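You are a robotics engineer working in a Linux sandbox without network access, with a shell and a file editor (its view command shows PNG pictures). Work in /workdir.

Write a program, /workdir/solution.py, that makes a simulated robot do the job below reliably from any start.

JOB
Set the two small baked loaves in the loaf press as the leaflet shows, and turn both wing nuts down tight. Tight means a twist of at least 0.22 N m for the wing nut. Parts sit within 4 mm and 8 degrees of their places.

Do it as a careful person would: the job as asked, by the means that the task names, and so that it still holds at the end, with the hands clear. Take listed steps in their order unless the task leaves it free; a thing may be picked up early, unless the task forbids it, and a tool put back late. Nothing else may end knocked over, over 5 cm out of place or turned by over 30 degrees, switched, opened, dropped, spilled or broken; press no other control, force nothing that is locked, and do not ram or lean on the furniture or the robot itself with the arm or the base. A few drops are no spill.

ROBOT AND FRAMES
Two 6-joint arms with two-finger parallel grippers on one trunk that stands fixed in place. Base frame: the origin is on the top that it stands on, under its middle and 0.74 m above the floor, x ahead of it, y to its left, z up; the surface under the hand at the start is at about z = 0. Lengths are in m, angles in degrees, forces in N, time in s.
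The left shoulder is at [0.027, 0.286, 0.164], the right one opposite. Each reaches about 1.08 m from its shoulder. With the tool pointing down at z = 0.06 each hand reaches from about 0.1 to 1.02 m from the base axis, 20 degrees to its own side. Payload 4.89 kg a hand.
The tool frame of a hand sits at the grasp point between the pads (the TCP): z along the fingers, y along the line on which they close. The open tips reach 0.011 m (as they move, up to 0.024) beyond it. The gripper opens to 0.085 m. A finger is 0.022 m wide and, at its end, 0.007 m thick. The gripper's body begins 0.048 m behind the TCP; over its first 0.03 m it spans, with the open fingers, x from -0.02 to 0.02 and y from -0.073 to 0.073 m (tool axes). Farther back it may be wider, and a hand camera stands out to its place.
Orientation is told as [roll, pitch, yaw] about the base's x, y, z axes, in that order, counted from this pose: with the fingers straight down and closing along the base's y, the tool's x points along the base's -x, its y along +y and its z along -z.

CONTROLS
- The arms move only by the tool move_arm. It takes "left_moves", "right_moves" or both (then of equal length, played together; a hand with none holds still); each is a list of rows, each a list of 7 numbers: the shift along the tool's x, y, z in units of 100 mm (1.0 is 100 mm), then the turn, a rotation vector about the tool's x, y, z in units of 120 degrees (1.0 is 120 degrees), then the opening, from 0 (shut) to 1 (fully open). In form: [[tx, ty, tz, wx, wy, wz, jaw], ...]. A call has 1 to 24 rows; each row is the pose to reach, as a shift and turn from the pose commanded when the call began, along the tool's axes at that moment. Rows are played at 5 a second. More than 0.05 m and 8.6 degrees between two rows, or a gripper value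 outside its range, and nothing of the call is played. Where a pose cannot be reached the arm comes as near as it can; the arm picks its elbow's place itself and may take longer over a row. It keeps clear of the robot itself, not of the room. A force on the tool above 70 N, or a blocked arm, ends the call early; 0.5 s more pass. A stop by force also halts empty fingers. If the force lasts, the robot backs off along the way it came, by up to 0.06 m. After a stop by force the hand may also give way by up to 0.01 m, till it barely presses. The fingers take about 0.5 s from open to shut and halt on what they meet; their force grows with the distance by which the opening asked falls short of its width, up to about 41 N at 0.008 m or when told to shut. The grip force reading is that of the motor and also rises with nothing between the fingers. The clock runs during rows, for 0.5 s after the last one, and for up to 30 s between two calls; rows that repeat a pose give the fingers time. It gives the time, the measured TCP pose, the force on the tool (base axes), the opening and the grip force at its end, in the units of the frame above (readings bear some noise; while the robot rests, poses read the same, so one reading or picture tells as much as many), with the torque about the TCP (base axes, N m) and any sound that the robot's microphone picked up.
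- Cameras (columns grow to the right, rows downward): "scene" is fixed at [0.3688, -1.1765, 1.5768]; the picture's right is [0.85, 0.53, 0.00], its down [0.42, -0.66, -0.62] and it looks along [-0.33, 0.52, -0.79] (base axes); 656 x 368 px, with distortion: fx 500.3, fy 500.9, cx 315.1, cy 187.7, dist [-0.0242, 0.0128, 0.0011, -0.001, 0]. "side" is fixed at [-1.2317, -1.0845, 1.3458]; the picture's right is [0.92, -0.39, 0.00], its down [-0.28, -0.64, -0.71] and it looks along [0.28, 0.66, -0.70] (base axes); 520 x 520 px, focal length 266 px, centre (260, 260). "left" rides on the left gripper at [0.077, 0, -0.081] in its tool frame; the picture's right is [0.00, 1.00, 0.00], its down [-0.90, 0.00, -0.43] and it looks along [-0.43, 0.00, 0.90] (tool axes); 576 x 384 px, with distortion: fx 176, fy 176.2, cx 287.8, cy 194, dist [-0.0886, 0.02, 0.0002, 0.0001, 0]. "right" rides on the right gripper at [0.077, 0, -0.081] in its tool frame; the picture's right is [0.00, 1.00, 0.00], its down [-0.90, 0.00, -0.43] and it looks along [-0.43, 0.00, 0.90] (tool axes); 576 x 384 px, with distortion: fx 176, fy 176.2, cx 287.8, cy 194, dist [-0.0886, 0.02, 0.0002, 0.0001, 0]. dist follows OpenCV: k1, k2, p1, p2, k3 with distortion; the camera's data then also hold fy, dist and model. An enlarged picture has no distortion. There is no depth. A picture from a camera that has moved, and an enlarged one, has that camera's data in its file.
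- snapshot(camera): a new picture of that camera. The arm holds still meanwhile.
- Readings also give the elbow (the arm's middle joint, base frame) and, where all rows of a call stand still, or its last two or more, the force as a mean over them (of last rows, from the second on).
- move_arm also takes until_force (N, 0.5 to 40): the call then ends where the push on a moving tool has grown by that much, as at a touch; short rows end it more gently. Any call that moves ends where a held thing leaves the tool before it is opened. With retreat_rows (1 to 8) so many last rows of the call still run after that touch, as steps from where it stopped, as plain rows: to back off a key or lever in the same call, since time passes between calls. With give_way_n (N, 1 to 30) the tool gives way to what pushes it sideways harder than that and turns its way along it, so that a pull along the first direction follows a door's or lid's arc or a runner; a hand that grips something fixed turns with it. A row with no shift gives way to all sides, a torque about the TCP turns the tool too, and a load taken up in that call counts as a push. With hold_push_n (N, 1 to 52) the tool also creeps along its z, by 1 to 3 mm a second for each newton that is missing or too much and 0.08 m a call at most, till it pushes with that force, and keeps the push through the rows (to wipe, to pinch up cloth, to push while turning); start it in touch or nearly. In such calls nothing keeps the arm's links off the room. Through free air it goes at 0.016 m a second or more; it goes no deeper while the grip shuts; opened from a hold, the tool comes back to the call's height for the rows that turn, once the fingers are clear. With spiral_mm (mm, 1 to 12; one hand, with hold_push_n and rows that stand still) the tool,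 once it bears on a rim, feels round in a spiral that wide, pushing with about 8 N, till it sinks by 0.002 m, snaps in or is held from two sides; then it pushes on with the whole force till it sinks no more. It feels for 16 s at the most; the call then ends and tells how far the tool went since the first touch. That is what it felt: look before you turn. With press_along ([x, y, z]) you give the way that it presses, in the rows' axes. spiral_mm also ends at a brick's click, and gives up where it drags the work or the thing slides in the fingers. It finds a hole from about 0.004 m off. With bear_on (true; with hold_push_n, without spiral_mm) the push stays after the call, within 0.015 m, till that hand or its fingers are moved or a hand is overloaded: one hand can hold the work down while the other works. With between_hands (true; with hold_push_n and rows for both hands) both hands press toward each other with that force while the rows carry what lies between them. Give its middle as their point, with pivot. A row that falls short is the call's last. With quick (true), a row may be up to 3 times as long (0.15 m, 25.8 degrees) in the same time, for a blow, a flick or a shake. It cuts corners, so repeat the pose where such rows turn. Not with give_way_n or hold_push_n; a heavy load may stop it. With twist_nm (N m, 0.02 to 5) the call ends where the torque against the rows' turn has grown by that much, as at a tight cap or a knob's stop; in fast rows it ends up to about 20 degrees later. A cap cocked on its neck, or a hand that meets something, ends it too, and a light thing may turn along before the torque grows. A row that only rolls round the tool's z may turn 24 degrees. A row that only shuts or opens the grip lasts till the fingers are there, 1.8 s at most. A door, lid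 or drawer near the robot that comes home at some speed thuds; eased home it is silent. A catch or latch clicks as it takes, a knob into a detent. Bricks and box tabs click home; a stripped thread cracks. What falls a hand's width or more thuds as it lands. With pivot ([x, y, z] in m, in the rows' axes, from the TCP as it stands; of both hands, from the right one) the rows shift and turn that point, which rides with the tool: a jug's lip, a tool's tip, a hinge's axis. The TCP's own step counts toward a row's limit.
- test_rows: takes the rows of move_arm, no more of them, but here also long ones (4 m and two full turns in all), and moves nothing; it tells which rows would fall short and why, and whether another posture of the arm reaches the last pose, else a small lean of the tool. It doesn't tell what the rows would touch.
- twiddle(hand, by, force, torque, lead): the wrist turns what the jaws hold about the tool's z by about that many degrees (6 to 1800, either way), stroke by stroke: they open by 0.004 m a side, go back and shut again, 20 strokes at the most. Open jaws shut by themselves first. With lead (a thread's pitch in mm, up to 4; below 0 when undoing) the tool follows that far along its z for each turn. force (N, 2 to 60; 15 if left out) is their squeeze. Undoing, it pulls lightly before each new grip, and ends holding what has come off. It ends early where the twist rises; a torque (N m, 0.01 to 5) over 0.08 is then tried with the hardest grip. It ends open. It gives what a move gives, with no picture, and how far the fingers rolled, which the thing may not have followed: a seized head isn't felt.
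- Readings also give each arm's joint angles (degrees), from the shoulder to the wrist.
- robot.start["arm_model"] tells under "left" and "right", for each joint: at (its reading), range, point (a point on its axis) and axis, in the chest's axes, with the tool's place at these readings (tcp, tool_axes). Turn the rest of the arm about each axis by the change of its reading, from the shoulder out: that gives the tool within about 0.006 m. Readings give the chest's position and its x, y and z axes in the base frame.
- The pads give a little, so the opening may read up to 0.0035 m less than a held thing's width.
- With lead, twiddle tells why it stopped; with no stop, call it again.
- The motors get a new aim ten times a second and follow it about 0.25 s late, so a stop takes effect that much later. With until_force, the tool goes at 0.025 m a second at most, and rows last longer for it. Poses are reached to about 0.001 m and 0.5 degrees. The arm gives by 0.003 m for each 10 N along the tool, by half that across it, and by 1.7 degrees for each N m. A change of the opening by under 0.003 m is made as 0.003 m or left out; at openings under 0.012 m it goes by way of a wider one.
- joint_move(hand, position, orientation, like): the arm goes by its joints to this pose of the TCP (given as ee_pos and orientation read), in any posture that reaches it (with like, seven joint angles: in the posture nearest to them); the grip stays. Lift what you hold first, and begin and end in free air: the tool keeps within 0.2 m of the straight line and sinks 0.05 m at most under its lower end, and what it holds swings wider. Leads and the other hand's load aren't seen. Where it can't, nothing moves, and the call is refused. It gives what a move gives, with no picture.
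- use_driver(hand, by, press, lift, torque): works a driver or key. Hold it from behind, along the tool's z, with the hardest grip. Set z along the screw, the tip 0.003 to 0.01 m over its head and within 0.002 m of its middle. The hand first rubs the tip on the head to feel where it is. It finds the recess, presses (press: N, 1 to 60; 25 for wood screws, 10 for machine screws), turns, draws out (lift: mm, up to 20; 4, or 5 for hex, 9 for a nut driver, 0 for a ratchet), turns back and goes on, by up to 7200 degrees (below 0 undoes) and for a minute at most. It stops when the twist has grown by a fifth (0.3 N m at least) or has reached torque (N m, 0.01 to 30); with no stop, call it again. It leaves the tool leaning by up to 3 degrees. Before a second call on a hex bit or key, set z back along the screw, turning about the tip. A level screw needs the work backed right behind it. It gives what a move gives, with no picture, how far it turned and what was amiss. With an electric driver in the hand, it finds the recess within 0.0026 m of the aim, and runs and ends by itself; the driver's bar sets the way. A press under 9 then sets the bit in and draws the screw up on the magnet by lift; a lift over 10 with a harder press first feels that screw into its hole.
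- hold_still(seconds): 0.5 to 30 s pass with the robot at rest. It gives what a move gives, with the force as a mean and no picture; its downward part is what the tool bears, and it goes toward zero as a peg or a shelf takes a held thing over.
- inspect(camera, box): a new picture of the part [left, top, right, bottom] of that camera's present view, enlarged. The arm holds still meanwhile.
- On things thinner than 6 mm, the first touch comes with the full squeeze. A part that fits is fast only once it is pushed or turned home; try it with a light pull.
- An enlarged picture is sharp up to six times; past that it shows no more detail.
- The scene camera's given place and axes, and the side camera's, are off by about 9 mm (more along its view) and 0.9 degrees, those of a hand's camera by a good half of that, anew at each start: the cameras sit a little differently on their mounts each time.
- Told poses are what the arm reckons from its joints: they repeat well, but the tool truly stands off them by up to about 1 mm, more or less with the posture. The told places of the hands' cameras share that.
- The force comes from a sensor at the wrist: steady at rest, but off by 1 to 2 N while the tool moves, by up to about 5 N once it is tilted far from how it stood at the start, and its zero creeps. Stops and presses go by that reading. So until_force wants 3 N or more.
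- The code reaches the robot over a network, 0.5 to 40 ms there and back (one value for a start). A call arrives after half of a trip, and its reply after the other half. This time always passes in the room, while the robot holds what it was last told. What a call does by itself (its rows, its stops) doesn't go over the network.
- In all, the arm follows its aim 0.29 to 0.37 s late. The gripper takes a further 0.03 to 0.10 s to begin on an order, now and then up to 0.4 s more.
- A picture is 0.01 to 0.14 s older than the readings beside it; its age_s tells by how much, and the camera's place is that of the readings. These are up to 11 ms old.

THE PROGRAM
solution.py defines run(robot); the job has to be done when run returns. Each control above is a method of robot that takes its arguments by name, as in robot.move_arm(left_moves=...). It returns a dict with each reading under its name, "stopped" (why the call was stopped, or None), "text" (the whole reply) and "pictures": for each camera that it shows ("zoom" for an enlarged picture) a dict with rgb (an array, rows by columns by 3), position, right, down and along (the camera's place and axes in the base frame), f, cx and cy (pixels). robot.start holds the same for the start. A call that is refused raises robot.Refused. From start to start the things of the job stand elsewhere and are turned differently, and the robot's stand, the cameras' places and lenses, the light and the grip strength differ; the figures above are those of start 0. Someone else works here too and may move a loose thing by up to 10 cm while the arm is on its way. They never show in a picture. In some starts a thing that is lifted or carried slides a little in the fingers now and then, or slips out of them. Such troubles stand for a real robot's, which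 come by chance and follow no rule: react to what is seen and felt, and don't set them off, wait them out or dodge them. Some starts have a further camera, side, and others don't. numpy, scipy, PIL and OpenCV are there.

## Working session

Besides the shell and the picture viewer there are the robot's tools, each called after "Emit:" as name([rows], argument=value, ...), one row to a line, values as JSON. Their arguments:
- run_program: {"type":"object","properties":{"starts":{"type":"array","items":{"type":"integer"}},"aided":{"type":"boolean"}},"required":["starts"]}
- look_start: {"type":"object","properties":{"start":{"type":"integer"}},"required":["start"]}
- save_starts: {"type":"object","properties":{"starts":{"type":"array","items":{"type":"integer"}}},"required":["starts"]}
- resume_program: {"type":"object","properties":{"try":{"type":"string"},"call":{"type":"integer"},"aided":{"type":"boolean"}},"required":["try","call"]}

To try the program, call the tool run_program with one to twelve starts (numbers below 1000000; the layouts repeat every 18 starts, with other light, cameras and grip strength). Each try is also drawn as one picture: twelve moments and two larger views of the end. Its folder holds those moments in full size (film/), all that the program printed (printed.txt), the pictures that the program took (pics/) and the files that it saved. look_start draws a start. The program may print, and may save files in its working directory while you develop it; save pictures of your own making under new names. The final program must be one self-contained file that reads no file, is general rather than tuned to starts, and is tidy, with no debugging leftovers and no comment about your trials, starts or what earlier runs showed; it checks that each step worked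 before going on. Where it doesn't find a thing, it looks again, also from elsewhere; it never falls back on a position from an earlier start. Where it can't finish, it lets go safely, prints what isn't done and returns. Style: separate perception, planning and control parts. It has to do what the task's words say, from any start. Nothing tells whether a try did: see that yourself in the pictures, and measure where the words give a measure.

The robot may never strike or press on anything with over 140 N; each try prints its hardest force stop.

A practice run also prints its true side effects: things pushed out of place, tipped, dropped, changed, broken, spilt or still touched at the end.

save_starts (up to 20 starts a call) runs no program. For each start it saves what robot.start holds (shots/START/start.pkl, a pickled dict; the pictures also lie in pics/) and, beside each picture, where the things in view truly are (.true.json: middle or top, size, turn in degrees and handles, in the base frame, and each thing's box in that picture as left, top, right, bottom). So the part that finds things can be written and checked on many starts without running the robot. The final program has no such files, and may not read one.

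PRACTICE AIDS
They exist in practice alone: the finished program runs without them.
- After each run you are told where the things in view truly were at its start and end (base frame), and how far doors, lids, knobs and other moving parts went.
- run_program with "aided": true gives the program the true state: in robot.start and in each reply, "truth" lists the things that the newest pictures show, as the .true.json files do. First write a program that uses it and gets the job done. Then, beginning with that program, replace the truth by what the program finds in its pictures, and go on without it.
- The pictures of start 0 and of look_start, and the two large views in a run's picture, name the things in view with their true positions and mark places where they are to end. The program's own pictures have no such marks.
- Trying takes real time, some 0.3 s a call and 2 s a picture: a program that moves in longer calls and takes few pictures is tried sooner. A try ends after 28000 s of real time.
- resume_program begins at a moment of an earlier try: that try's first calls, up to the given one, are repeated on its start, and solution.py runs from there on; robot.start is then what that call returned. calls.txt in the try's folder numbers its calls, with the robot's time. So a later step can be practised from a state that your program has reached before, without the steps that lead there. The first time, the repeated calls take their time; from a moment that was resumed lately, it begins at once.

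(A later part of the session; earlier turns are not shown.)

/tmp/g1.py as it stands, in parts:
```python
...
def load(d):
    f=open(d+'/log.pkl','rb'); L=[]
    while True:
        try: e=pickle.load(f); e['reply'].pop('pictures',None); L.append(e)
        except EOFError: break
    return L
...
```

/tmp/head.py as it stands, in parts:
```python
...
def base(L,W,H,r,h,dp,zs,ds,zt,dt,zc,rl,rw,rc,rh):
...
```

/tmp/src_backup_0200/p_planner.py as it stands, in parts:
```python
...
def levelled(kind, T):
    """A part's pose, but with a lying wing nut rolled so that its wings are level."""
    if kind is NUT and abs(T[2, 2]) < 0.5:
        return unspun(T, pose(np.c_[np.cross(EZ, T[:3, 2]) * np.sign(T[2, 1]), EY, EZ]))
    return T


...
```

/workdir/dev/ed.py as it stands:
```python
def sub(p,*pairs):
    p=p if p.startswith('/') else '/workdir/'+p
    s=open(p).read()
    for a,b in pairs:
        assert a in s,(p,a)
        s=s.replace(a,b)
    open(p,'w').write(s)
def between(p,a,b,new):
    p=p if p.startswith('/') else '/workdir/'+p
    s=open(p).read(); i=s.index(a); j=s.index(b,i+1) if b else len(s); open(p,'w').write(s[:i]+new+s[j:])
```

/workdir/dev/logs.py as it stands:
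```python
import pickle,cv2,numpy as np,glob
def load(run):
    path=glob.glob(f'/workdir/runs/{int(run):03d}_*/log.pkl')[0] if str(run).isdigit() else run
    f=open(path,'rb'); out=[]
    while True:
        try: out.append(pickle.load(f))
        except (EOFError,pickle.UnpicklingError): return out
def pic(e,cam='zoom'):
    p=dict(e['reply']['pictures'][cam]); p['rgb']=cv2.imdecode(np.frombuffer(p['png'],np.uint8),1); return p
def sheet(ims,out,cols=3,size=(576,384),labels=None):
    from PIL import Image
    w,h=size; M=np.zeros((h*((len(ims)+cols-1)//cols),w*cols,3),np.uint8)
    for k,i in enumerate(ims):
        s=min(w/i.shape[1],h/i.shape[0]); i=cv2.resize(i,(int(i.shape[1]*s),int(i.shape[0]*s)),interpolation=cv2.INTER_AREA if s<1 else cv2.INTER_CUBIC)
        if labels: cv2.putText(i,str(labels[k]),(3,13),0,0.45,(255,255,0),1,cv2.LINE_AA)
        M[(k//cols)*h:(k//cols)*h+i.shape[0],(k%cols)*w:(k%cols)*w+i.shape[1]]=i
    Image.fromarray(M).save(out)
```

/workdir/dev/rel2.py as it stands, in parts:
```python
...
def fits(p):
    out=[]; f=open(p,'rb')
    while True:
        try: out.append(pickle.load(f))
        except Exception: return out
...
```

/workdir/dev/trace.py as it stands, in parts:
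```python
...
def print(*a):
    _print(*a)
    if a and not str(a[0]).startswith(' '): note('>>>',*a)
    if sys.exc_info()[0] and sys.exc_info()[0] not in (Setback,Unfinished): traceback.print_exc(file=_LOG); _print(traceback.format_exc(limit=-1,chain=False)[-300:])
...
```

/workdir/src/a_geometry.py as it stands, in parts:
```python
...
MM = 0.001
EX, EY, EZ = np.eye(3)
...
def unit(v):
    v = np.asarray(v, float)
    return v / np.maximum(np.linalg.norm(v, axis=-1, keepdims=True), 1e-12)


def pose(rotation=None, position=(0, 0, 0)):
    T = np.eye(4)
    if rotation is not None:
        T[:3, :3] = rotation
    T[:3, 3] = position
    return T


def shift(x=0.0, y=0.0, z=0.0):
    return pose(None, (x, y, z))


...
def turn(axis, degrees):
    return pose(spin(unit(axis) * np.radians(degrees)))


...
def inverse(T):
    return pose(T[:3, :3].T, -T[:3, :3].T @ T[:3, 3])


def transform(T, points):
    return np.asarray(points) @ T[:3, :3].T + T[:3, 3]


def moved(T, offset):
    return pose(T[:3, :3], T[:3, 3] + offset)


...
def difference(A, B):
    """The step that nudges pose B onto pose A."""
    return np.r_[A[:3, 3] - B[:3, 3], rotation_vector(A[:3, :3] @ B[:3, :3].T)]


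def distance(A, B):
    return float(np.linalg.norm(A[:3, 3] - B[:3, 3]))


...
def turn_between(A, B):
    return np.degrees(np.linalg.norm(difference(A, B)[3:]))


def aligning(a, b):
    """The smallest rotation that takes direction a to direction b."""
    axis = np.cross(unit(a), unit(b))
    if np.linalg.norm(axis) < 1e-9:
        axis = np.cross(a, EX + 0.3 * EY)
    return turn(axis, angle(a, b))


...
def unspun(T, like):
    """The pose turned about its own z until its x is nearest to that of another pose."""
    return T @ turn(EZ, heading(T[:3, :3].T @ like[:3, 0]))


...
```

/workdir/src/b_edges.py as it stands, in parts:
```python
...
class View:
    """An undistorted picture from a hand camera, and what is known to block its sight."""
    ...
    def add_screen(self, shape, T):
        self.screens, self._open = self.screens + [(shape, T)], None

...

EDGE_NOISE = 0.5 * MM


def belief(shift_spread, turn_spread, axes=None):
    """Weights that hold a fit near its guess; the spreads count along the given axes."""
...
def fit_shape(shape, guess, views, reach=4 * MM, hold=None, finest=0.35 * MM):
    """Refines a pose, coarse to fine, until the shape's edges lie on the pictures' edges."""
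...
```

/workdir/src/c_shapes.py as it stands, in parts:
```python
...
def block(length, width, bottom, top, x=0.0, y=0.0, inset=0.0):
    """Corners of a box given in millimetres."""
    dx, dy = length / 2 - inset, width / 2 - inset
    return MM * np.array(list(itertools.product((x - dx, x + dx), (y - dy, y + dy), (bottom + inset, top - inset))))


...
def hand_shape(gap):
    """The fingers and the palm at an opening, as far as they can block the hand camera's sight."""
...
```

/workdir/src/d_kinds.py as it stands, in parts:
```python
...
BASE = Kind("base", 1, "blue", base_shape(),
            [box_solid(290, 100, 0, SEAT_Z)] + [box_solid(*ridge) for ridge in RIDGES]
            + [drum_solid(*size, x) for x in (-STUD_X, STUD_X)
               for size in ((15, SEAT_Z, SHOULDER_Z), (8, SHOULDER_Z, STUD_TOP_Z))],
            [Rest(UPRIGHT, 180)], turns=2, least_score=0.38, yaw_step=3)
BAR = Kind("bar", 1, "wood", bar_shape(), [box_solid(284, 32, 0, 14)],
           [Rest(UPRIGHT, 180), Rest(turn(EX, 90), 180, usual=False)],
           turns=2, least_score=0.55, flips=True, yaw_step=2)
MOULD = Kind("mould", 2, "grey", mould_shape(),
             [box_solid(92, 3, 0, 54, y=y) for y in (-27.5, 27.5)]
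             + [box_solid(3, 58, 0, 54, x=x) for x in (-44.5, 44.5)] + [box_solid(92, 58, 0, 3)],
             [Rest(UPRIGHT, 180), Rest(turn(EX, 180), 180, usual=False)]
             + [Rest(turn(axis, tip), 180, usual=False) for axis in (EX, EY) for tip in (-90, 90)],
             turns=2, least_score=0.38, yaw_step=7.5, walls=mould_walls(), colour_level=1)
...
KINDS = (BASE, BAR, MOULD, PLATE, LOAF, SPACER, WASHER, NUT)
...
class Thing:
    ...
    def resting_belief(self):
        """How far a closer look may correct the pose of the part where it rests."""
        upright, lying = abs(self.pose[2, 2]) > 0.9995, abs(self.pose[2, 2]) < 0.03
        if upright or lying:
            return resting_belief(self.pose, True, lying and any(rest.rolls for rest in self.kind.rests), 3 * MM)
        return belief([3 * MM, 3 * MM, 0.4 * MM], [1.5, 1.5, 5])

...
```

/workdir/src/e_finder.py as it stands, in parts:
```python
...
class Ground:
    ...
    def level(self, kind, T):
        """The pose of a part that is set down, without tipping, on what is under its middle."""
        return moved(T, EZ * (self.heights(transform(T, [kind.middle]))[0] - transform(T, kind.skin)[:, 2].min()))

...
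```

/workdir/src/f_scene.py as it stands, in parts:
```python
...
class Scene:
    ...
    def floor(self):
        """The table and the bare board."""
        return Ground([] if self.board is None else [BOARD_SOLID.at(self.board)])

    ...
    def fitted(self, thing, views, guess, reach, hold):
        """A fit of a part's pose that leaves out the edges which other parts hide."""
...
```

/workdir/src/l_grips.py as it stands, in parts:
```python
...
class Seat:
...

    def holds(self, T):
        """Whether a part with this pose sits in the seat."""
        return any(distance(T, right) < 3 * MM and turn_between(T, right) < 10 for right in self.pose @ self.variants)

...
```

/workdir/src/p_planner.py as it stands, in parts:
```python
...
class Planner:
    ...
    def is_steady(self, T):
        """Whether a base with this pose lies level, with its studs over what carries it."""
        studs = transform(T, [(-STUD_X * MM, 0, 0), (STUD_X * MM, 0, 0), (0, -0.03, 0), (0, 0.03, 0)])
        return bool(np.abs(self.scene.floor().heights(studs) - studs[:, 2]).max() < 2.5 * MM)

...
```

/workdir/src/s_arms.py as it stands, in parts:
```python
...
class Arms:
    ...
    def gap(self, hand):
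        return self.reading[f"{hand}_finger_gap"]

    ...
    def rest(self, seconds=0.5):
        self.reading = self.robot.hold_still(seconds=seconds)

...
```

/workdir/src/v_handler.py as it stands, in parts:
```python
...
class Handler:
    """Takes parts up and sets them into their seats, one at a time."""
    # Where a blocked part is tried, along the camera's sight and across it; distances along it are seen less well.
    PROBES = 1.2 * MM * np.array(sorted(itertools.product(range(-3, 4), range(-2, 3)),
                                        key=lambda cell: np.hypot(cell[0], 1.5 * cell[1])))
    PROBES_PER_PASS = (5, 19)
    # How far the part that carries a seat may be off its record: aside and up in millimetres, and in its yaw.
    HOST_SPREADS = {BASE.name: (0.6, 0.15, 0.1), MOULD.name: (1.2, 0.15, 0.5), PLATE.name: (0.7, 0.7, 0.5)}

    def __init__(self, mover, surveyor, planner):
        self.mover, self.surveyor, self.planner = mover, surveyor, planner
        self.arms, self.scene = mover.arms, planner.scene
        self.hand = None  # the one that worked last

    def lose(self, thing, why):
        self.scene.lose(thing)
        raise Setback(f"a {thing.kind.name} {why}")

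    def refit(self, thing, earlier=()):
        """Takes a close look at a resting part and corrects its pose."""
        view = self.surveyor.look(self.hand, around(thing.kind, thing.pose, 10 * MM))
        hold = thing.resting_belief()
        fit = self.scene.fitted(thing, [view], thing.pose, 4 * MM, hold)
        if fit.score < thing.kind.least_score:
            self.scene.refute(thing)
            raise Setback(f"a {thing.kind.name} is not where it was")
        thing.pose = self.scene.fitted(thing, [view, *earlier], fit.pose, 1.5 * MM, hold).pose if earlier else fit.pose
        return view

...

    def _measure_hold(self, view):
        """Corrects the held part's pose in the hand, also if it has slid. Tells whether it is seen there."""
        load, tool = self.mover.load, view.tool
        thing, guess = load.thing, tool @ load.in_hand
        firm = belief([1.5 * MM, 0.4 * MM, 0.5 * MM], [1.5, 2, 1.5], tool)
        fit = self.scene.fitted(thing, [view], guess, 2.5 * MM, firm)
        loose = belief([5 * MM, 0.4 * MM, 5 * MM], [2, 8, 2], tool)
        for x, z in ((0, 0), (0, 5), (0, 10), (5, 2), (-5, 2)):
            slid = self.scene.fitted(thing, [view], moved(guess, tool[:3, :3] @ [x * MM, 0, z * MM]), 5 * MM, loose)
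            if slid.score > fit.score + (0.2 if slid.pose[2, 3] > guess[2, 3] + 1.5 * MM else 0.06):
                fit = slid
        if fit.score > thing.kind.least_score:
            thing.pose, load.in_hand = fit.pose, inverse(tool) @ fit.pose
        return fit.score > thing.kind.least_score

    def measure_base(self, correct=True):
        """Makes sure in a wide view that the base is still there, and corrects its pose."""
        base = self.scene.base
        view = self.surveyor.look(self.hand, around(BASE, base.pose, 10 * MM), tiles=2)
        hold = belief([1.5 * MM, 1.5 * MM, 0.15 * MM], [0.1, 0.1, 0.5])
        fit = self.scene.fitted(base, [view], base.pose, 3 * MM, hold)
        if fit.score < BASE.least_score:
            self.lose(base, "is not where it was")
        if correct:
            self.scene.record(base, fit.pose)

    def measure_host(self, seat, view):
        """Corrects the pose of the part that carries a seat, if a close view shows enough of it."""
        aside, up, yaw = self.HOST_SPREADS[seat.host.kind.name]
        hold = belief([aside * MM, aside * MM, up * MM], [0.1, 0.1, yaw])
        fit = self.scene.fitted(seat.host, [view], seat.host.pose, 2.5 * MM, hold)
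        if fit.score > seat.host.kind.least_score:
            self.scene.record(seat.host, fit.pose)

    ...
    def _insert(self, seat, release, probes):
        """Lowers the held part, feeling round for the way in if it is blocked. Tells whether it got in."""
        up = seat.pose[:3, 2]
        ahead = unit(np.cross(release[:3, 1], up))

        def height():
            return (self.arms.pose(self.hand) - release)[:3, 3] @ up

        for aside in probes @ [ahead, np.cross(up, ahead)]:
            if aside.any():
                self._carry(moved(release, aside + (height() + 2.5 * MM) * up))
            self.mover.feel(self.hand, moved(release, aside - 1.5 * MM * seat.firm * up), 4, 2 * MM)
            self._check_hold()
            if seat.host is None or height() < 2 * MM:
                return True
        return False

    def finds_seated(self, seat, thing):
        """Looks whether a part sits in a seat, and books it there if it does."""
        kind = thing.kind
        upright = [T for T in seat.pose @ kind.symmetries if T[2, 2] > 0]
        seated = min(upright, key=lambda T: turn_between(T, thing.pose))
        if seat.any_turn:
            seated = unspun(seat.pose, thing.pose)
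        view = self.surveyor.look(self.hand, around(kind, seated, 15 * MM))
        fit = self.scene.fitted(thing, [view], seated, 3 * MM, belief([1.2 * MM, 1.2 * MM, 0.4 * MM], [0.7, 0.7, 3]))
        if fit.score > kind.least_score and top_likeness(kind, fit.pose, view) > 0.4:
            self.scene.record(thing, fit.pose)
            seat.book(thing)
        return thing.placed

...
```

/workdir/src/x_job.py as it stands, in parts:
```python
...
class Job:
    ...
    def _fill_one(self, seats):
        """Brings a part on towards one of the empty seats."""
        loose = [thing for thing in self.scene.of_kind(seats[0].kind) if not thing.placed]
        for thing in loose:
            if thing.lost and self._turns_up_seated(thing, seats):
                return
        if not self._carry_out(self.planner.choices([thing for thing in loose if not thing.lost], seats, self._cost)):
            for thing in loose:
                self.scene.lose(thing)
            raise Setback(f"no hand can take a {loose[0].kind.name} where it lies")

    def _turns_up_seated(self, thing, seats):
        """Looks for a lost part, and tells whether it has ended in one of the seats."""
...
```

```bash
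cd /workdir; cat src/a_geometry.py | sed -n 1,125p; cat src/w_screwing.py
```

```text
"""Sets two baked loaves in the loaf press as its leaflet shows, and turns both wing nuts down tight.

The leaflet's order: the base, the moulds, the loaves, the pressing plates, the spacers, the bar, the washers
and the wing nuts.

Perception  finds the board and the parts by their colours, and fits their known shapes to the edges in the
            pictures of the hand cameras, which are first calibrated on the bar.
Planning    chooses a hand, a grip and a collision-free route for each part. A part that lies badly is first
            set down in a better way.
Control     moves the arms, looks at each part before it is taken, while it is held and after it is let go,
            and searches for whatever is not where it should be.
"""
import collections
import functools
import itertools
from dataclasses import dataclass, replace

import cv2
import numpy as np
from scipy import ndimage
from scipy.linalg import block_diag
from scipy.spatial import ConvexHull
from scipy.spatial.transform import Rotation

# ======================================================================================
# Geometry. Poses are 4 x 4 matrices, lengths are in metres and angles in degrees.
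# ======================================================================================

MM = 0.001
EX, EY, EZ = np.eye(3)
HANDS = ("left", "right")
DOWN = np.diag([-1.0, 1.0, -1.0, 1.0])  # the tool with its fingers straight down
FULL_OPENING = 0.085
ROW_STEP, ROW_TURN = 0.04, 8.0


def unit(v):
    v = np.asarray(v, float)
    return v / np.maximum(np.linalg.norm(v, axis=-1, keepdims=True), 1e-12)


def pose(rotation=None, position=(0, 0, 0)):
    T = np.eye(4)
    if rotation is not None:
        T[:3, :3] = rotation
    T[:3, 3] = position
    return T


def shift(x=0.0, y=0.0, z=0.0):
    return pose(None, (x, y, z))


def spin(vector):
    """Rotation matrix of a rotation vector in radians."""
    return cv2.Rodrigues(np.asarray(vector, float))[0]


def turn(axis, degrees):
    return pose(spin(unit(axis) * np.radians(degrees)))


def rotation_vector(R):
    return Rotation.from_matrix(R[:3, :3]).as_rotvec()


def inverse(T):
    return pose(T[:3, :3].T, -T[:3, :3].T @ T[:3, 3])


def transform(T, points):
    return np.asarray(points) @ T[:3, :3].T + T[:3, 3]


def moved(T, offset):
    return pose(T[:3, :3], T[:3, 3] + offset)


def nudged(T, step):
    """The pose shifted by step[:3] and turned about its own origin by step[3:] (radians)."""
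    return pose(spin(step[3:]) @ T[:3, :3], T[:3, 3] + step[:3])


def difference(A, B):
    """The step that nudges pose B onto pose A."""
    return np.r_[A[:3, 3] - B[:3, 3], rotation_vector(A[:3, :3] @ B[:3, :3].T)]


def distance(A, B):
    return float(np.linalg.norm(A[:3, 3] - B[:3, 3]))


def angle(a, b):
    return np.degrees(np.arccos(np.clip(unit(a) @ unit(b), -1, 1)))


def turn_between(A, B):
    return np.degrees(np.linalg.norm(difference(A, B)[3:]))


def aligning(a, b):
    """The smallest rotation that takes direction a to direction b."""
    axis = np.cross(unit(a), unit(b))
    if np.linalg.norm(axis) < 1e-9:
        axis = np.cross(a, EX + 0.3 * EY)
    return turn(axis, angle(a, b))


def heading(direction):
    return np.degrees(np.arctan2(direction[1], direction[0]))


def unspun(T, like):
    """The pose turned about its own z until its x is nearest to that of another pose."""
    return T @ turn(EZ, heading(T[:3, :3].T @ like[:3, 0]))


def other(hand):
    return HANDS[hand == "left"]


def string_of_balls(first, last, radius, count):
    """Rows of x, y, z and radius: balls evenly spaced from one centre to another."""
    return np.c_[np.linspace(first, last, count), np.full(count, radius)]



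# ======================================================================================
# Control: turning the wing nuts
# ======================================================================================

class Screwing:
    """Turns a wing nut down its stud in half turns, and then tight."""
    PITCH = 1.25 * MM
    DROP = 7 * MM                 # from the first thread down to the washer
    OPENING = 54 * MM
    SEATED, TIGHT = 0.12, 0.5    # N m; the second is well over what the job asks, and does not yet drag the base
    MOST_STROKES, FORK_SWEEP = 16, 87

    def __init__(self, handler, seat):
        self.handler, self.mover, self.arms = handler, handler.mover, handler.arms
        self.seat = seat
        self.seated = self.tight = False

    @property
    def nut(self):
        return self.seat.thing

    @property
    def axis(self):
        """The frame of the nut when it is down."""
        return self.seat.pose @ shift(z=-self.DROP)

    @property
    def height(self):
        return (inverse(self.axis) @ self.nut.pose)[2, 3]

    @property
    def yaw(self):
        return heading((inverse(self.axis) @ self.nut.pose)[:3, 0])

    def _tool(self, grip, yaw):
        return self.axis @ shift(z=max(self.height, 0.0)) @ turn(EZ, yaw) @ grip.tool

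    def _wings_near(self, yaw):
        return yaw + (self.yaw - yaw + 90) % 180 - 90

    def _look(self):
        """Corrects the places of the base and of the nut on its stud."""
        view = self.handler.surveyor.look(self.handler.hand, around(NUT, self.nut.pose, 25 * MM))
        self.handler.measure_host(self.seat, view)
        hold = belief([0.7 * MM, 0.7 * MM, 2 * MM], [1, 1, 15])
        guesses = [self.axis @ shift(z=self.height + rise) @ turn(EZ, self.yaw + yaw)
                   for rise in (0, 3 * MM) for yaw in range(0, 180, 20)]
        fits = [self.handler.scene.fitted(self.nut, [view], guess, 3 * MM, hold) for guess in guesses]
        fit = max(fits, key=lambda fit: fit.score)
        if fit.score < NUT.least_score:
            if self.height > self.DROP - 2 * MM:  # not yet on the thread, it may have come off
                self.nut.lost, self.nut.placed, self.seat.thing = True, False, None
            raise Setback("a wing nut is not seen on its stud")
        self.nut.pose = fit.pose

    def _stand_at_wings(self, grip, opening, yaws, sweep):
        """Brings open fingers down round the nut. Returns the yaws of the tool and of the end of its free turn."""
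        frame = self.axis @ shift(z=max(self.height, 0.0))
        for hand, first in self.handler.planner.turnings(frame, grip, opening, yaws, sweep)[:12]:
            self.mover.park(other(hand))
            self.handler.hand, self.arms.opening[hand] = hand, opening
            yaw = self._wings_near(first - 89)
            above = moved(self._tool(grip, yaw), 0.035 * EZ)
            if self.mover.way(hand, above, [self._tool(grip, a) for a in [yaw, *np.linspace(first, first - sweep, 4)]]):
                break
        else:
            raise Setback("no hand has room to turn a wing nut")
        self.mover.travel(hand, above)
        self.handler.measure_base()
        self._look()
        if abs(self._wings_near(yaw) - yaw) > 15:
            raise Setback("a wing nut stands otherwise than was planned for")
        yaw = self._wings_near(yaw)
        self.arms.go(hand, moved(self._tool(grip, yaw), 0.025 * EZ))
        if self.mover.feel(hand, self._tool(grip, yaw), 6, 5 * MM):
            raise Setback("the fingers met something on the way to a wing nut")
        return yaw, first - sweep

    def _turn(self, grip, first, last, step, **options):
        yaws = np.linspace(first, last, int(np.ceil(abs(last - first) / step)) + 2)[1:]
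        return self.arms.play(self.handler.hand, [self._tool(grip, yaw) for yaw in yaws], **options)

    def _leave(self):
        self.mover.slide(self.handler.hand, 0.035 * EZ)
        self.arms.settle(self.handler.hand)
        self._look()

    def run_down(self):
        """Turns the nut by its wing tips until it meets the washer. The first strokes press it onto the thread."""
        yaw, last = self._stand_at_wings(SCREWING_GRIP, self.OPENING, range(0, 360, 15), 180)
        hand, pressed = self.handler.hand, 2 * (self.height > self.DROP - 2.5 * MM)
        for stroke in range(self.MOST_STROKES):
            self.arms.set_jaws(hand, 0.0)
            if abs(self.arms.gap(hand) - SCREWING_GRIP.width) > 4 * MM:
                raise Setback("a wing nut is not between the fingers")
            options = {"hold_push_n": 5} if stroke < pressed else {"twist_nm": self.SEATED}
            stopped = self._turn(SCREWING_GRIP, yaw, last, 8, **options)
            lower = max(self.height - self.PITCH * (yaw - last) / 360, 0.0)
            wings = heading((inverse(self.axis) @ self.arms.pose(hand) @ inverse(SCREWING_GRIP.tool))[:3, 0])
            self.nut.pose = self.axis @ shift(z=lower) @ turn(EZ, wings)
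            self.arms.set_jaws(hand, self.OPENING)
            if stopped:
                break
            yaw = last + 180
            self._turn(SCREWING_GRIP, wings, yaw, 8)
        self._leave()
        self.seated = bool(stopped) and self.height < 2 * MM
        if not self.seated:
            raise Setback("a wing nut does not come down on its washer")

    def tighten(self):
        """Turns the nut on in small steps, with its wings between the fingers as in a fork, until it is tight."""
        yaw, last = self._stand_at_wings(FORK_GRIP, FORK_GRIP.width, (self.yaw, self.yaw + 180), self.FORK_SWEEP)
        hand = self.handler.hand
        self.arms.rest()
        zero, twist = self.arms.torque(hand)[2], 0.0
        for step in itertools.chain([24], itertools.repeat(2)):
            if twist >= self.TIGHT or yaw - step < last or self._turn(FORK_GRIP, yaw, yaw - step, 6):
                break
            yaw, twist = yaw - step, self.arms.torque(hand)[2] - zero
        self._turn(FORK_GRIP, yaw, yaw + 18, 6)
        self._leave()
        self.tight = twist >= self.TIGHT and self.height < 2 * MM
        if not self.tight:
            self.seated = twist > self.SEATED
            raise Setback("a wing nut is not yet tight")
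```

```bash
cd /workdir; cat > /tmp/af.py <<'E'
exec(open('/workdir/dev/dv.py').read())
import pickle
def stream(p):
    f=open(p,'rb')
    while True:
        try: yield pickle.load(f)
        except Exception: return
cases=[]
for d in sorted(glob.glob('/workdir/runs/03[345]_*')):
    F=list(stream(d+'/fits.pkl')); want=[]
    for i,f in enumerate(F):
        if f['who']=='finds_seated':
            seq=[]
            for g in F[max(0,i-60):i][::-1]:
                if g['who'] in('finds_seated','refit'): break
                seq.append(g)
            seq=seq[::-1]
            holds=[g for g in seq if g['who']=='_measure_hold' and g['reach']<3e-3]
            hosts=[g for g in seq if g['who']=='measure_host']
            want.append((f,holds[:1]+holds[-1:],hosts[-1:]))
    ns={g['n'] for f,r,h in want for g in [f,*r,*h]}; E={}; gap=None
    for e in stream(d+'/log.pkl'):
        if 'left_finger_gap' in e['reply']: gap=e['reply']
        if e['n'] in ns: E[e['n']]=(e['reply']['pictures']['zoom']['png'],gap[e['kw']['camera']+'_finger_gap'],e['reply']['truth'])
    for f,r,h in want:
        for g in [f,*r,*h]: g['png'],g['gap'],g['truth']=E[g['n']]
        cases.append((d[-12:],f,r,h))
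pickle.dump(cases,open('/tmp/af.pkl','wb')); print(len(cases))
E
python3 /tmp/af.py
cat > /tmp/ag.py <<'E'
exec(open('/workdir/dev/dv.py').read())
import pickle
np.set_printoptions(precision=2)
KN={k.name:k for k in KINDS}
NAMES={'base':'base','bar':'bar','mould':'mould','plate':'plate','loaf':'baked loaf','spacer':'spacer','washer':'washer','wing nut':'nut'}
cases=pickle.load(open('/tmp/af.pkl','rb'))
def view(f):
    v=View(cv2.imdecode(np.frombuffer(f['png'],np.uint8),1),f['f'],f['centre'],f['tool'],inverse(f['tool'])@f['cam']); v.add_screen(hand_shape(round(f['gap'],3)),v.tool)
    v.blockers=[(KN[k].walls or KN[k].shape,T) for k,T,me in f['things'] if not me and distance(T,f['guess'])<KN[k].radius+KN[f['kind']].radius+.1]
    return v
def lev(T): return pose(aligning(T[:3,2],EZ*np.sign(T[2,2]))[:3,:3]@T[:3,:3],T[:3,3])
def err(f,T,at=None):
    k=KN[f['kind']]; m=transform(T,k.middle); t=min([t for t in f['truth'] if NAMES[k.name] in t['name'] and 'leaflet' not in t['name']],key=lambda t:np.linalg.norm(m-t['centre']))
    a=-f['tool'][:3,0].copy(); a[2]=0; a=unit(a); e=m-t['centre']
    if np.linalg.norm(e)>6e-3: raise ValueError
    if at is not None:  # error at a point (world), true part taken to be level and of the fitted yaw
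        local=transform(inverse(T),at); e=e+(T[:3,:3]-lev(T)[:3,:3])@(local-k.middle)
    return np.array([a,np.cross(EZ,a),EZ])@e*1e3
R={}
for name,f,holds,hosts in cases:
    k=KN[f['kind']]
    try:
        fit=fit_shape(k.shape,lev(f['guess']),[view(f)],3*MM,belief([1.2*MM,1.2*MM,.4*MM],[.03,.03,3]))
        R.setdefault(('seated',k.name),[]).append(np.r_[f['score'],fit.score,err(f,f['pose']),err(f,fit.pose)])
        if holds and hosts:
            h=holds[-1]; g=hosts[0]; nominal=h['tool']@inverse(holds[0]['tool'])@holds[0]['guess']
            if k.name=='spacer': nominal=unspun(nominal,h['pose']) 
            guess=pose(nominal[:3,:3],h['pose'][:3,3]); guess[:3,3]+=transform(h['pose'],k.middle)-transform(guess,k.middle)
            if turn_between(guess,h['pose'])>6: continue
            hf=fit_shape(k.shape,guess,[view(h)],2.5*MM,belief([1.5*MM,.4*MM,.5*MM],[.03,.1,1.5],h['tool']))
            hk=KN[g['kind']]; gg=lev(g['guess'])
            at=transform(h['pose'],k.middle); at[2]=transform(g['pose'],hk.middle)[2]*2-g['pose'][2,3]
            gg[:3,3]+=at-transform(gg@inverse(g['guess']),at)
            aside,up,yaw=Handler.HOST_SPREADS[hk.name]
            if hk is BASE: gg[2,3]=.012; up=.01
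            gf=fit_shape(hk.shape,gg,[view(g)],2.5*MM,belief([aside*MM,aside*MM,up*MM],[.01,.01,yaw]))
            R.setdefault(('held',k.name),[]).append(np.r_[h['score'],hf.score,err(h,h['pose']),err(h,hf.pose)])
            R.setdefault(('host',k.name),[]).append(np.r_[g['score'],gf.score,err(g,g['pose'],at),err(g,gf.pose,at)])
            R.setdefault(('rel',k.name),[]).append(R['held',k.name][-1]-R['host',k.name][-1])
    except ValueError: pass
for key,v in sorted(R.items()):
    v=np.array(v); print(key,len(v),'score',v[:,:2].mean(0),'min',v[:,:2].min(0),'old',v[:,2:5].mean(0),v[:,2:5].std(0),'new',v[:,5:].mean(0),v[:,5:].std(0))
E
python3 /tmp/ag.py
```

```text
458
('held', 'bar') 35 score [0.89 0.88] min [0.76 0.76] old [ 0.22 -0.34 -0.13] [0.53 0.54 0.61] new [ 0.14 -0.39 -0.06] [0.56 0.57 0.65]
('held', 'plate') 68 score [0.8  0.79] min [0.58 0.46] old [0.18 0.36 0.5 ] [0.51 0.53 0.53] new [0.17 0.38 0.47] [0.52 0.55 0.53]
('held', 'spacer') 70 score [0.87 0.86] min [0.75 0.74] old [ 0.26 -0.26  0.31] [0.58 0.45 0.41] new [ 0.25 -0.28  0.33] [0.61 0.47 0.4 ]
('held', 'washer') 69 score [0.89 0.89] min [0.82 0.8 ] old [ 0.63 -0.27 -0.12] [0.63 0.57 0.6 ] new [ 0.54 -0.27 -0.  ] [0.58 0.58 0.52]
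('held', 'wing nut') 68 score [0.85 0.84] min [0.79 0.78] old [ 0.35  0.08 -0.  ] [0.5  0.6  0.45] new [0.28 0.07 0.12] [0.51 0.6  0.46]
('host', 'bar') 35 score [0.87 0.86] min [0.52 0.49] old [ 0.28 -0.4   0.81] [0.45 0.53 0.34] new [ 0.13 -0.26  0.55] [0.43 0.48 0.  ]
('host', 'plate') 68 score [0.62 0.64] min [0.48 0.51] old [-0.32  0.54  0.36] [0.64 0.63 0.68] new [-0.13  0.49  0.3 ] [0.62 0.59 0.66]
('host', 'spacer') 70 score [0.79 0.77] min [0. 0.] old [ 0.15 -0.29 -0.31] [0.75 0.66 0.98] new [ 0.16 -0.22 -0.27] [0.82 0.75 0.99]
('host', 'washer') 69 score [0.72 0.7 ] min [0.54 0.53] old [ 0.25 -0.25  0.61] [0.58 0.5  0.47] new [ 0.35 -0.21  0.55] [0.45 0.47 0.  ]
('host', 'wing nut') 68 score [0.68 0.67] min [0.46 0.46] old [0.22 0.09 0.65] [0.56 0.59 0.39] new [0.32 0.08 0.55] [0.45 0.58 0.  ]
('rel', 'bar') 35 score [0.02 0.02] min [-0.18 -0.18] old [-0.06  0.06 -0.95] [0.44 0.47 0.66] new [ 0.02 -0.12 -0.61] [0.5  0.44 0.65]
('rel', 'plate') 68 score [0.18 0.15] min [-0.08 -0.06] old [ 0.5  -0.18  0.15] [0.66 0.5  0.76] new [ 0.3  -0.11  0.17] [0.62 0.47 0.75]
('rel', 'spacer') 70 score [0.08 0.1 ] min [-0.1  -0.11] old [0.11 0.03 0.62] [0.85 0.66 1.05] new [ 0.08 -0.06  0.6 ] [0.92 0.77 1.02]
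('rel', 'washer') 69 score [0.18 0.19] min [-0.11 -0.14] old [ 0.38 -0.02 -0.72] [0.64 0.4  0.74] new [ 0.19 -0.06 -0.55] [0.56 0.45 0.52]
('rel', 'wing nut') 68 score [0.17 0.17] min [-0.06 -0.07] old [ 0.13 -0.02 -0.65] [0.49 0.35 0.52] new [-0.03 -0.   -0.43] [0.51 0.43 0.46]
('seated', 'bar') 35 score [0.86 0.86] min [0.77 0.78] old [ 0.29 -0.25  0.22] [0.51 0.6  0.38] new [ 0.29 -0.26  0.19] [0.47 0.59 0.5 ]
('seated', 'loaf') 70 score [0.63 0.63] min [0.37 0.44] old [-1.14  0.15  0.16] [1.29 0.75 0.67] new [-1.15  0.24  0.14] [1.36 1.   0.66]
('seated', 'mould') 70 score [0.71 0.71] min [0.62 0.61] old [-0.63 -0.25  0.58] [0.63 0.63 0.61] new [-0.43 -0.33  0.24] [0.57 0.63 0.52]
('seated', 'plate') 70 score [0.67 0.67] min [0.52 0.52] old [ 0.3   0.39 -0.45] [0.51 0.52 0.62] new [ 0.35  0.37 -0.52] [0.53 0.52 0.57]
('seated', 'spacer') 72 score [0.9  0.89] min [0.82 0.8 ] old [ 0.17 -0.27  0.08] [0.54 0.46 0.79] new [ 0.16 -0.28  0.08] [0.53 0.46 0.78]
('seated', 'washer') 69 score [0.87 0.87] min [0.8 0.8] old [ 0.39 -0.3   0.09] [0.48 0.52 0.45] new [ 0.38 -0.3   0.1 ] [0.48 0.53 0.45]
('seated', 'wing nut') 68 score [0.84 0.83] min [0.78 0.77] old [ 0.36  0.13 -0.01] [0.41 0.49 0.37] new [0.35 0.13 0.05] [0.41 0.49 0.37]
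```

```bash
cd /workdir; cat > /tmp/ah.py <<'E'
exec(open('/tmp/ag.py').read().split("R={}")[0])
rows=[]
for name,f,holds,hosts in cases:
    if f['kind']!='mould': continue
    v=view(f); g=lev(f['guess']); g[2,3]=.030
    a=fit_shape(MOULD.shape,g,[v],3*MM,belief([1.2*MM,1.2*MM,.02*MM],[.02,.02,3]))
    best=a
    for rx,ry,dz in ((0,0,0),(4,0,2),(-4,0,2),(0,2.5,2),(0,-2.5,2),(0,0,4)):
        b=fit_shape(MOULD.shape,g@shift(z=dz*MM)@turn(EX,rx)@turn(EY,ry),[v],3*MM,belief([2*MM,2*MM,2*MM],[3,3,3]))
        if b.score>best.score: best=b
    d=difference(best.pose,g); low=transform(best.pose,block(92,58,0,0))[:,2]-.030
    rows.append((low.max()*1e3,name,f['n'],round(a.score,2),round(best.score,2),d[:3]*1e3,np.degrees(d[3:])))
for r in sorted(rows,key=lambda r:-r[0])[:14]: print(*r)
print(np.percentile([r[0] for r in rows],[10,50,90]))
for name,f,r,hs in pickle.load(open('/tmp/hf.pkl','rb')):
    if '142' not in name: continue
    h=hs[1]; nominal=h['tool']@inverse(hs[0]['tool'])@hs[0]['guess']; v=view(h); out=[]
    for hold in (([1.5*MM,.4*MM,.5*MM],[.02,.1,1.5]),([5*MM,.4*MM,5*MM],[.02,.1,2]),([5*MM,.4*MM,5*MM],[.02,8,2]),([5*MM,.4*MM,5*MM],[2,8,2])):
        x=fit_shape(MOULD.shape,nominal,[v],2.5*MM,belief(*hold,h['tool'])); d=difference(x.pose,nominal); R=h['tool'][:3,:3]
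        print(name,h['n'],round(x.score,2),d[:3]@R*1e3,np.degrees(d[3:]@R))
E
python3 /tmp/ah.py
```

```text
2.6976676713749077 035_start157 216 0.57 0.73 [0.34 1.09 1.61] [ 1.15 -0.34 -0.17]
2.3558472281991967 035_start157 176 0.61 0.68 [-0.2   1.39  1.34] [ 1.12 -0.25  0.17]
2.0811988686648615 035_start159 242 0.64 0.68 [0.21 1.43 0.81] [ 1.41 -0.27 -0.09]
2.0028906586050943 035_start158 185 0.64 0.7 [1.05 2.09 1.12] [ 0.79 -0.49 -0.05]
1.7231379099460418 034_start147 192 0.71 0.74 [-0.09  1.63  0.61] [ 1.26 -0.2  -0.34]
1.6699610507983285 035_start158 231 0.67 0.71 [-0.28  1.16  0.74] [ 0.89 -0.46  0.14]
1.6579720214180484 035_start142 318 0.69 0.7 [1.02 0.82 0.36] [ 1.2  -0.7  -0.16]
1.5987690162552124 035_start152 191 0.66 0.72 [-0.    1.52  0.92] [ 0.68 -0.27 -0.15]
1.5319593256939572 033_start129 189 0.68 0.7 [-0.07  0.64  0.53] [ 1.11 -0.22  0.29]
1.5146056150788998 033_start135 162 0.65 0.67 [0.23 0.68 0.56] [ 1.13 -0.1  -0.07]
1.454949278683254 034_start149 190 0.66 0.71 [0.77 0.18 0.57] [ 1.09 -0.02  0.09]
1.3787827752808832 034_start147 150 0.7 0.71 [0.15 1.47 0.17] [ 1.36 -0.23 -0.08]
1.2899177395443648 035_start154 178 0.66 0.69 [0.58 0.58 0.74] [ 0.42 -0.43 -0.33]
1.271109302199279 033_start132 147 0.68 0.71 [ 0.59 -0.48  0.66] [-0.46 -0.49 -0.17]
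[-0.    0.74  1.6 ]
035_start142 144 0.55 [ 0.53 -0.31 -0.29] [-0.   -0.02 -0.91]
035_start142 144 0.56 [ 0.57 -0.17 -0.52] [-0.   -0.04 -1.29]
035_start142 144 0.59 [-0.3  -0.21 -1.06] [-0.   -1.17 -1.19]
035_start142 144 0.6 [-0.44  0.22 -0.59] [-0.76 -1.74 -0.81]
035_start142 312 0.55 [ 0.1  -0.6  -0.32] [-0.   -0.06 -0.08]
035_start142 312 0.55 [ 0.23 -0.51 -0.71] [-0.   -0.08 -0.25]
035_start142 312 0.59 [-0.07 -0.23 -1.68] [-0.   -1.34 -0.9 ]
035_start142 312 0.57 [-0.08 -0.29 -0.73] [-0.78 -1.38  0.45]
035_start142 353 0.53 [ 0.7  -0.4  -0.86] [ 0.   -0.05 -1.06]
035_start142 353 0.58 [ 0.99 -0.43 -2.02] [-0.   -0.07 -1.37]
035_start142 353 0.58 [ 0.6  -0.67 -2.88] [-0.   -0.76 -1.16]
035_start142 353 0.55 [ 0.72 -0.55 -2.13] [-0.79 -0.33 -0.39]
035_start142 518 0.59 [-1.18 -1.09  0.06] [-0.   -0.08 -0.02]
035_start142 518 0.59 [-1.25 -1.11  0.29] [-0.   -0.08 -0.06]
035_start142 518 0.68 [-1.55 -1.14  0.28] [-0.   -2.13  0.06]
035_start142 518 0.59 [ 0.74 -0.11  1.55] [-1.53  0.32  0.12]
```

```bash
cd /workdir; cp -r src /tmp/src035b; cat dev/ed.py; cat > /tmp/e.py <<'E'
exec(open('/workdir/dev/ed.py').read())
sub('src/a_geometry.py',('''def heading(direction):''','''def levelled(T):
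    """A pose that is within two degrees of upright or of upside down, made exactly so; any other as it is."""
    if abs(T[2, 2]) < 0.9995:
        return T
    return pose(aligning(T[:3, 2], EZ * T[2, 2])[:3, :3] @ T[:3, :3], T[:3, 3])


def heading(direction):'''))
sub('src/b_edges.py',('''EDGE_NOISE = 0.5 * MM
''','''EDGE_NOISE = 0.5 * MM
FIXED = 0.02  # the spread, in millimetres or degrees, of what a fit is to leave as it is
'''))
sub('src/d_kinds.py',('''        upright, lying = abs(self.pose[2, 2]) > 0.9995, abs(self.pose[2, 2]) < 0.03
        if upright or lying:
            return resting_belief(self.pose, True, lying and any(rest.rolls for rest in self.kind.rests), 3 * MM)
''','''        if abs(self.pose[2, 2]) > 0.9995:
            return belief([3 * MM, 3 * MM, 0.15 * MM], [FIXED, FIXED, 20])
        if abs(self.pose[2, 2]) < 0.03:
            return resting_belief(self.pose, True, any(rest.rolls for rest in self.kind.rests), 3 * MM)
'''))
sub('src/l_grips.py',('''    def holds(self, T):''','''    @property
    def shallow(self):
        """Whether only touch can tell a part that is in the seat from one that sits on its rim."""
        return self.entry < 6 * MM

    def holds(self, T):'''))
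sub('src/x_job.py',('''            if thing.lost and self._turns_up_seated(thing, seats):''','''            if thing.lost and self._turns_up_seated(thing, [seat for seat in seats if not seat.shallow]):'''))
sub('src/v_handler.py',
('''HOST_SPREADS = {BASE.name: (0.6, 0.15, 0.1),''','''HOST_SPREADS = {BASE.name: (0.6, FIXED, 0.1),'''),
('''PLATE.name: (0.7, 0.7, 0.5)}
''','''PLATE.name: (0.7, 0.7, 0.5)}
    # Where a part that has slid in the fingers is looked for, in millimetres along the tool's x and z.
    SLIDES = ((0, 0), (0, 5), (0, 10), (5, 2), (-5, 2))
'''),
('''fit = self.scene.fitted(thing, [view], thing.pose, 4 * MM, hold)''','''fit = self.scene.fitted(thing, [view], levelled(thing.pose), 4 * MM, hold)'''),
('''        hold = belief([1.5 * MM, 1.5 * MM, 0.15 * MM], [0.1, 0.1, 0.5])
        fit = self.scene.fitted(base, [view], base.pose, 3 * MM, hold)
''','''        guess = self.scene.floor().level(BASE, levelled(base.pose)) if self.planner.is_steady(base.pose) else base.pose
        fit = self.scene.fitted(base, [view], guess, 3 * MM, belief(MM * np.array([1.5, 1.5, FIXED]), [FIXED, FIXED, 0.5]))
'''),
('''        hold = belief([aside * MM, aside * MM, up * MM], [0.1, 0.1, yaw])''','''        hold = belief([aside * MM, aside * MM, up * MM], [FIXED, FIXED, yaw])'''),
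('''            if seat.host is None or height() < 2 * MM:''','''            if seat.host is None or height() < min(seat.entry / 2, 3.5 * MM):'''),
('''        fit = self.scene.fitted(thing, [view], seated, 3 * MM, belief([1.2 * MM, 1.2 * MM, 0.4 * MM], [0.7, 0.7, 3]))
''','''        hold = belief([1.2 * MM, 1.2 * MM, 0.4 * MM], [FIXED, FIXED, 3])
        fit = self.scene.fitted(thing, [view], seated, 3 * MM, hold)
'''),
('''        fit = self.scene.fitted(base, [view], guess, 3 * MM, belief(MM * np.array([1.5, 1.5, FIXED]), [FIXED, FIXED, 0.5]))
''','''        hold = belief([1.5 * MM, 1.5 * MM, FIXED * MM], [FIXED, FIXED, 0.5])
        fit = self.scene.fitted(base, [view], guess, 3 * MM, hold)
'''))
between('src/v_handler.py','''    def _measure_hold(self, view):''','''        if fit.score > thing.kind.least_score:
            thing.pose, load.in_hand''','''    def _measure_hold(self, view):
        """Corrects the held part's pose in the hand. Tells whether it is seen there.

        The flat pads keep a part square to them; it can only slide between them, or swing about their line.
        """
        load, tool = self.mover.load, view.tool
        thing, guess = load.thing, tool @ load.in_hand
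        ahead = unit(np.cross(tool[:3, 1], EZ))
        axes = pose(np.c_[ahead, tool[:3, 1], np.cross(ahead, tool[:3, 1])])
        yaw = FIXED if thing.kind in (BASE, BAR, MOULD) else 1.5  # the others are not held by flat sides
        firm = belief([1.5 * MM, 0.4 * MM, 0.5 * MM], [FIXED, 0.1, yaw], axes)
        fit = self.scene.fitted(thing, [view], guess, 2.5 * MM, firm)
        for swing, (x, z) in itertools.product((0.1, 8), self.SLIDES):
            loose = belief([5 * MM, 0.4 * MM, 5 * MM], [FIXED, swing, yaw], axes)
            slid = self.scene.fitted(thing, [view], moved(guess, tool[:3, :3] @ [x * MM, 0, z * MM]), 5 * MM, loose)
            if slid.score > fit.score + (0.2 if slid.pose[2, 3] > guess[2, 3] + 1.5 * MM else 0.06):
                fit = slid
''')
E
python3 /tmp/e.py; git diff --stat 2>/dev/null; diff -r /tmp/src035b src; awk 'length>120{print FILENAME":"FNR}' src/*
```

```text
def sub(p,*pairs):
    p=p if p.startswith('/') else '/workdir/'+p
    s=open(p).read()
    for a,b in pairs:
        assert a in s,(p,a)
        s=s.replace(a,b)
    open(p,'w').write(s)
def between(p,a,b,new):
    p=p if p.startswith('/') else '/workdir/'+p
    s=open(p).read(); i=s.index(a); j=s.index(b,i+1) if b else len(s); open(p,'w').write(s[:i]+new+s[j:])
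diff -r /tmp/src035b/a_geometry.py src/a_geometry.py
108a109,115
> def levelled(T):
>     """A pose that is within two degrees of upright or of upside down, made exactly so; any other as it is."""
>     if abs(T[2, 2]) < 0.9995:
>         return T
>     return pose(aligning(T[:3, 2], EZ * T[2, 2])[:3, :3] @ T[:3, :3], T[:3, 3])
> 
> 
diff -r /tmp/src035b/b_edges.py src/b_edges.py
258a259
> FIXED = 0.02  # the spread, in millimetres or degrees, of what a fit is to leave as it is
diff -r /tmp/src035b/d_kinds.py src/d_kinds.py
144,146c144,147
<         upright, lying = abs(self.pose[2, 2]) > 0.9995, abs(self.pose[2, 2]) < 0.03
<         if upright or lying:
<             return resting_belief(self.pose, True, lying and any(rest.rolls for rest in self.kind.rests), 3 * MM)
---
>         if abs(self.pose[2, 2]) > 0.9995:
>             return belief([3 * MM, 3 * MM, 0.15 * MM], [FIXED, FIXED, 20])
>         if abs(self.pose[2, 2]) < 0.03:
>             return resting_belief(self.pose, True, any(rest.rolls for rest in self.kind.rests), 3 * MM)
diff -r /tmp/src035b/l_grips.py src/l_grips.py
126a127,131
>     @property
>     def shallow(self):
>         """Whether only touch can tell a part that is in the seat from one that sits on its rim."""
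>         return self.entry < 6 * MM
> 
diff -r /tmp/src035b/v_handler.py src/v_handler.py
20c20,22
<     HOST_SPREADS = {BASE.name: (0.6, 0.15, 0.1), MOULD.name: (1.2, 0.15, 0.5), PLATE.name: (0.7, 0.7, 0.5)}
---
>     HOST_SPREADS = {BASE.name: (0.6, FIXED, 0.1), MOULD.name: (1.2, 0.15, 0.5), PLATE.name: (0.7, 0.7, 0.5)}
>     # Where a part that has slid in the fingers is looked for, in millimetres along the tool's x and z.
>     SLIDES = ((0, 0), (0, 5), (0, 10), (5, 2), (-5, 2))
35c37
<         fit = self.scene.fitted(thing, [view], thing.pose, 4 * MM, hold)
---
>         fit = self.scene.fitted(thing, [view], levelled(thing.pose), 4 * MM, hold)
118c120,123
<         """Corrects the held part's pose in the hand, also if it has slid. Tells whether it is seen there."""
---
>         """Corrects the held part's pose in the hand. Tells whether it is seen there.
> 
>         The flat pads keep a part square to them; it can only slide between them, or swing about their line.
>         """
121c126,129
<         firm = belief([1.5 * MM, 0.4 * MM, 0.5 * MM], [1.5, 2, 1.5], tool)
---
>         ahead = unit(np.cross(tool[:3, 1], EZ))
>         axes = pose(np.c_[ahead, tool[:3, 1], np.cross(ahead, tool[:3, 1])])
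>         yaw = FIXED if thing.kind in (BASE, BAR, MOULD) else 1.5  # the others are not held by flat sides
>         firm = belief([1.5 * MM, 0.4 * MM, 0.5 * MM], [FIXED, 0.1, yaw], axes)
123,124c131,132
<         loose = belief([5 * MM, 0.4 * MM, 5 * MM], [2, 8, 2], tool)
<         for x, z in ((0, 0), (0, 5), (0, 10), (5, 2), (-5, 2)):
---
>         for swing, (x, z) in itertools.product((0.1, 8), self.SLIDES):
>             loose = belief([5 * MM, 0.4 * MM, 5 * MM], [FIXED, swing, yaw], axes)
136,137c144,146
<         hold = belief([1.5 * MM, 1.5 * MM, 0.15 * MM], [0.1, 0.1, 0.5])
<         fit = self.scene.fitted(base, [view], base.pose, 3 * MM, hold)
---
>         guess = self.scene.floor().level(BASE, levelled(base.pose)) if self.planner.is_steady(base.pose) else base.pose
>         hold = belief([1.5 * MM, 1.5 * MM, FIXED * MM], [FIXED, FIXED, 0.5])
>         fit = self.scene.fitted(base, [view], guess, 3 * MM, hold)
146c155
<         hold = belief([aside * MM, aside * MM, up * MM], [0.1, 0.1, yaw])
---
>         hold = belief([aside * MM, aside * MM, up * MM], [FIXED, FIXED, yaw])
220c229
<             if seat.host is None or height() < 2 * MM:
---
>             if seat.host is None or height() < min(seat.entry / 2, 3.5 * MM):
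232c241,242
<         fit = self.scene.fitted(thing, [view], seated, 3 * MM, belief([1.2 * MM, 1.2 * MM, 0.4 * MM], [0.7, 0.7, 3]))
---
>         hold = belief([1.2 * MM, 1.2 * MM, 0.4 * MM], [FIXED, FIXED, 3])
>         fit = self.scene.fitted(thing, [view], seated, 3 * MM, hold)
diff -r /tmp/src035b/x_job.py src/x_job.py
149c149
<             if thing.lost and self._turns_up_seated(thing, seats):
---
>             if thing.lost and self._turns_up_seated(thing, [seat for seat in seats if not seat.shallow]):
```

```bash
cd /workdir; cat > /tmp/e.py <<'E'
exec(open('/workdir/dev/ed.py').read())
between('src/v_handler.py','''    def _measure_hold(self, view):''','''            slid = self.scene.fitted(''','''    def _measure_hold(self, view):
        """Corrects the held part's pose in the hand, also if it has slid or swung. Tells whether it is seen there."""
        load, tool = self.mover.load, view.tool
        thing, guess = load.thing, tool @ load.in_hand
        ahead = unit(np.cross(tool[:3, 1], EZ))
        axes = pose(np.c_[ahead, tool[:3, 1], np.cross(ahead, tool[:3, 1])])
        play = FIXED if thing.kind in (BASE, BAR, MOULD) else 1.5  # the pads keep a part with flat sides square
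        steady, swung = (FIXED, 0.1, play), (play, 8, play)
        fit = self.scene.fitted(thing, [view], guess, 2.5 * MM, belief([1.5 * MM, 0.4 * MM, 0.5 * MM], steady, axes))
        for turns, (x, z) in itertools.product((steady, swung), self.SLIDES):
            loose = belief([5 * MM, 0.4 * MM, 5 * MM], turns, axes)
''')
E
python3 /tmp/e.py; sed -n 118,140p src/v_handler.py; cat dev/upto4.py dev/forcedrag.py dev/build.py; grep -n "eq=False" -A1 src/*.py | grep class
```

```text
    def _measure_hold(self, view):
        """Corrects the held part's pose in the hand, also if it has slid or swung. Tells whether it is seen there."""
        load, tool = self.mover.load, view.tool
        thing, guess = load.thing, tool @ load.in_hand
        ahead = unit(np.cross(tool[:3, 1], EZ))
        axes = pose(np.c_[ahead, tool[:3, 1], np.cross(ahead, tool[:3, 1])])
        play = FIXED if thing.kind in (BASE, BAR, MOULD) else 1.5  # the pads keep a part with flat sides square
        steady, swung = (FIXED, 0.1, play), (play, 8, play)
        fit = self.scene.fitted(thing, [view], guess, 2.5 * MM, belief([1.5 * MM, 0.4 * MM, 0.5 * MM], steady, axes))
        for turns, (x, z) in itertools.product((steady, swung), self.SLIDES):
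            loose = belief([5 * MM, 0.4 * MM, 5 * MM], turns, axes)
            slid = self.scene.fitted(thing, [view], moved(guess, tool[:3, :3] @ [x * MM, 0, z * MM]), 5 * MM, loose)
            if slid.score > fit.score + (0.2 if slid.pose[2, 3] > guess[2, 3] + 1.5 * MM else 0.06):
                fit = slid
        if fit.score > thing.kind.least_score:
            thing.pose, load.in_hand = fit.pose, inverse(tool) @ fit.pose
        return fit.score > thing.kind.least_score

    def measure_base(self, correct=True):
        """Makes sure in a wide view that the base is still there, and corrects its pose."""
        base = self.scene.base
        view = self.surveyor.look(self.hand, around(BASE, base.pose, 10 * MM), tiles=2)
_steps=Job._steps
Job._steps=lambda s:_steps(s)[:5]
for _g in GRIPS["base"]: _g.least_squeeze=100
_steps=Job._steps
Job._steps=lambda s:_steps(s)[:2]
wrap(Handler,'drag',after=lambda s,r,d:note('  dragged',d.thing.middle*1e3,true_err(BASE,d.thing.pose)))
wrap(Arms,'play',after=lambda s,r,h,p,**k:sys._getframe(2).f_code.co_name=='drag' and note('  play',r,'F',s.force(h),'tq',s.torque(h),'gap',round(s.gap(h)*1e3,1)))
"""build.py [extra.py ...]: solution.py = src/* (+ recorder and extras for dev)"""
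import glob,sys,re
s=''.join(open(f).read() for f in sorted(glob.glob('/workdir/src/[a-z]_*.py')))
s=re.sub(r'\n{4,}','\n\n\n',s)
if len(sys.argv)>1:
    s+='\n\n'+open('/workdir/dev/rec.py').read()
    for f in sys.argv[1:]: s+='\n\n'+open(f).read()
open('/workdir/solution.py','w').write(s); compile(s,'solution.py','exec'); print(s.count('\n'),'lines')
src/d_kinds.py:130:@dataclass(eq=False)
src/d_kinds.py-131-class Thing:
src/l_grips.py:99:@dataclass(eq=False)
src/l_grips.py-100-class Seat:
```

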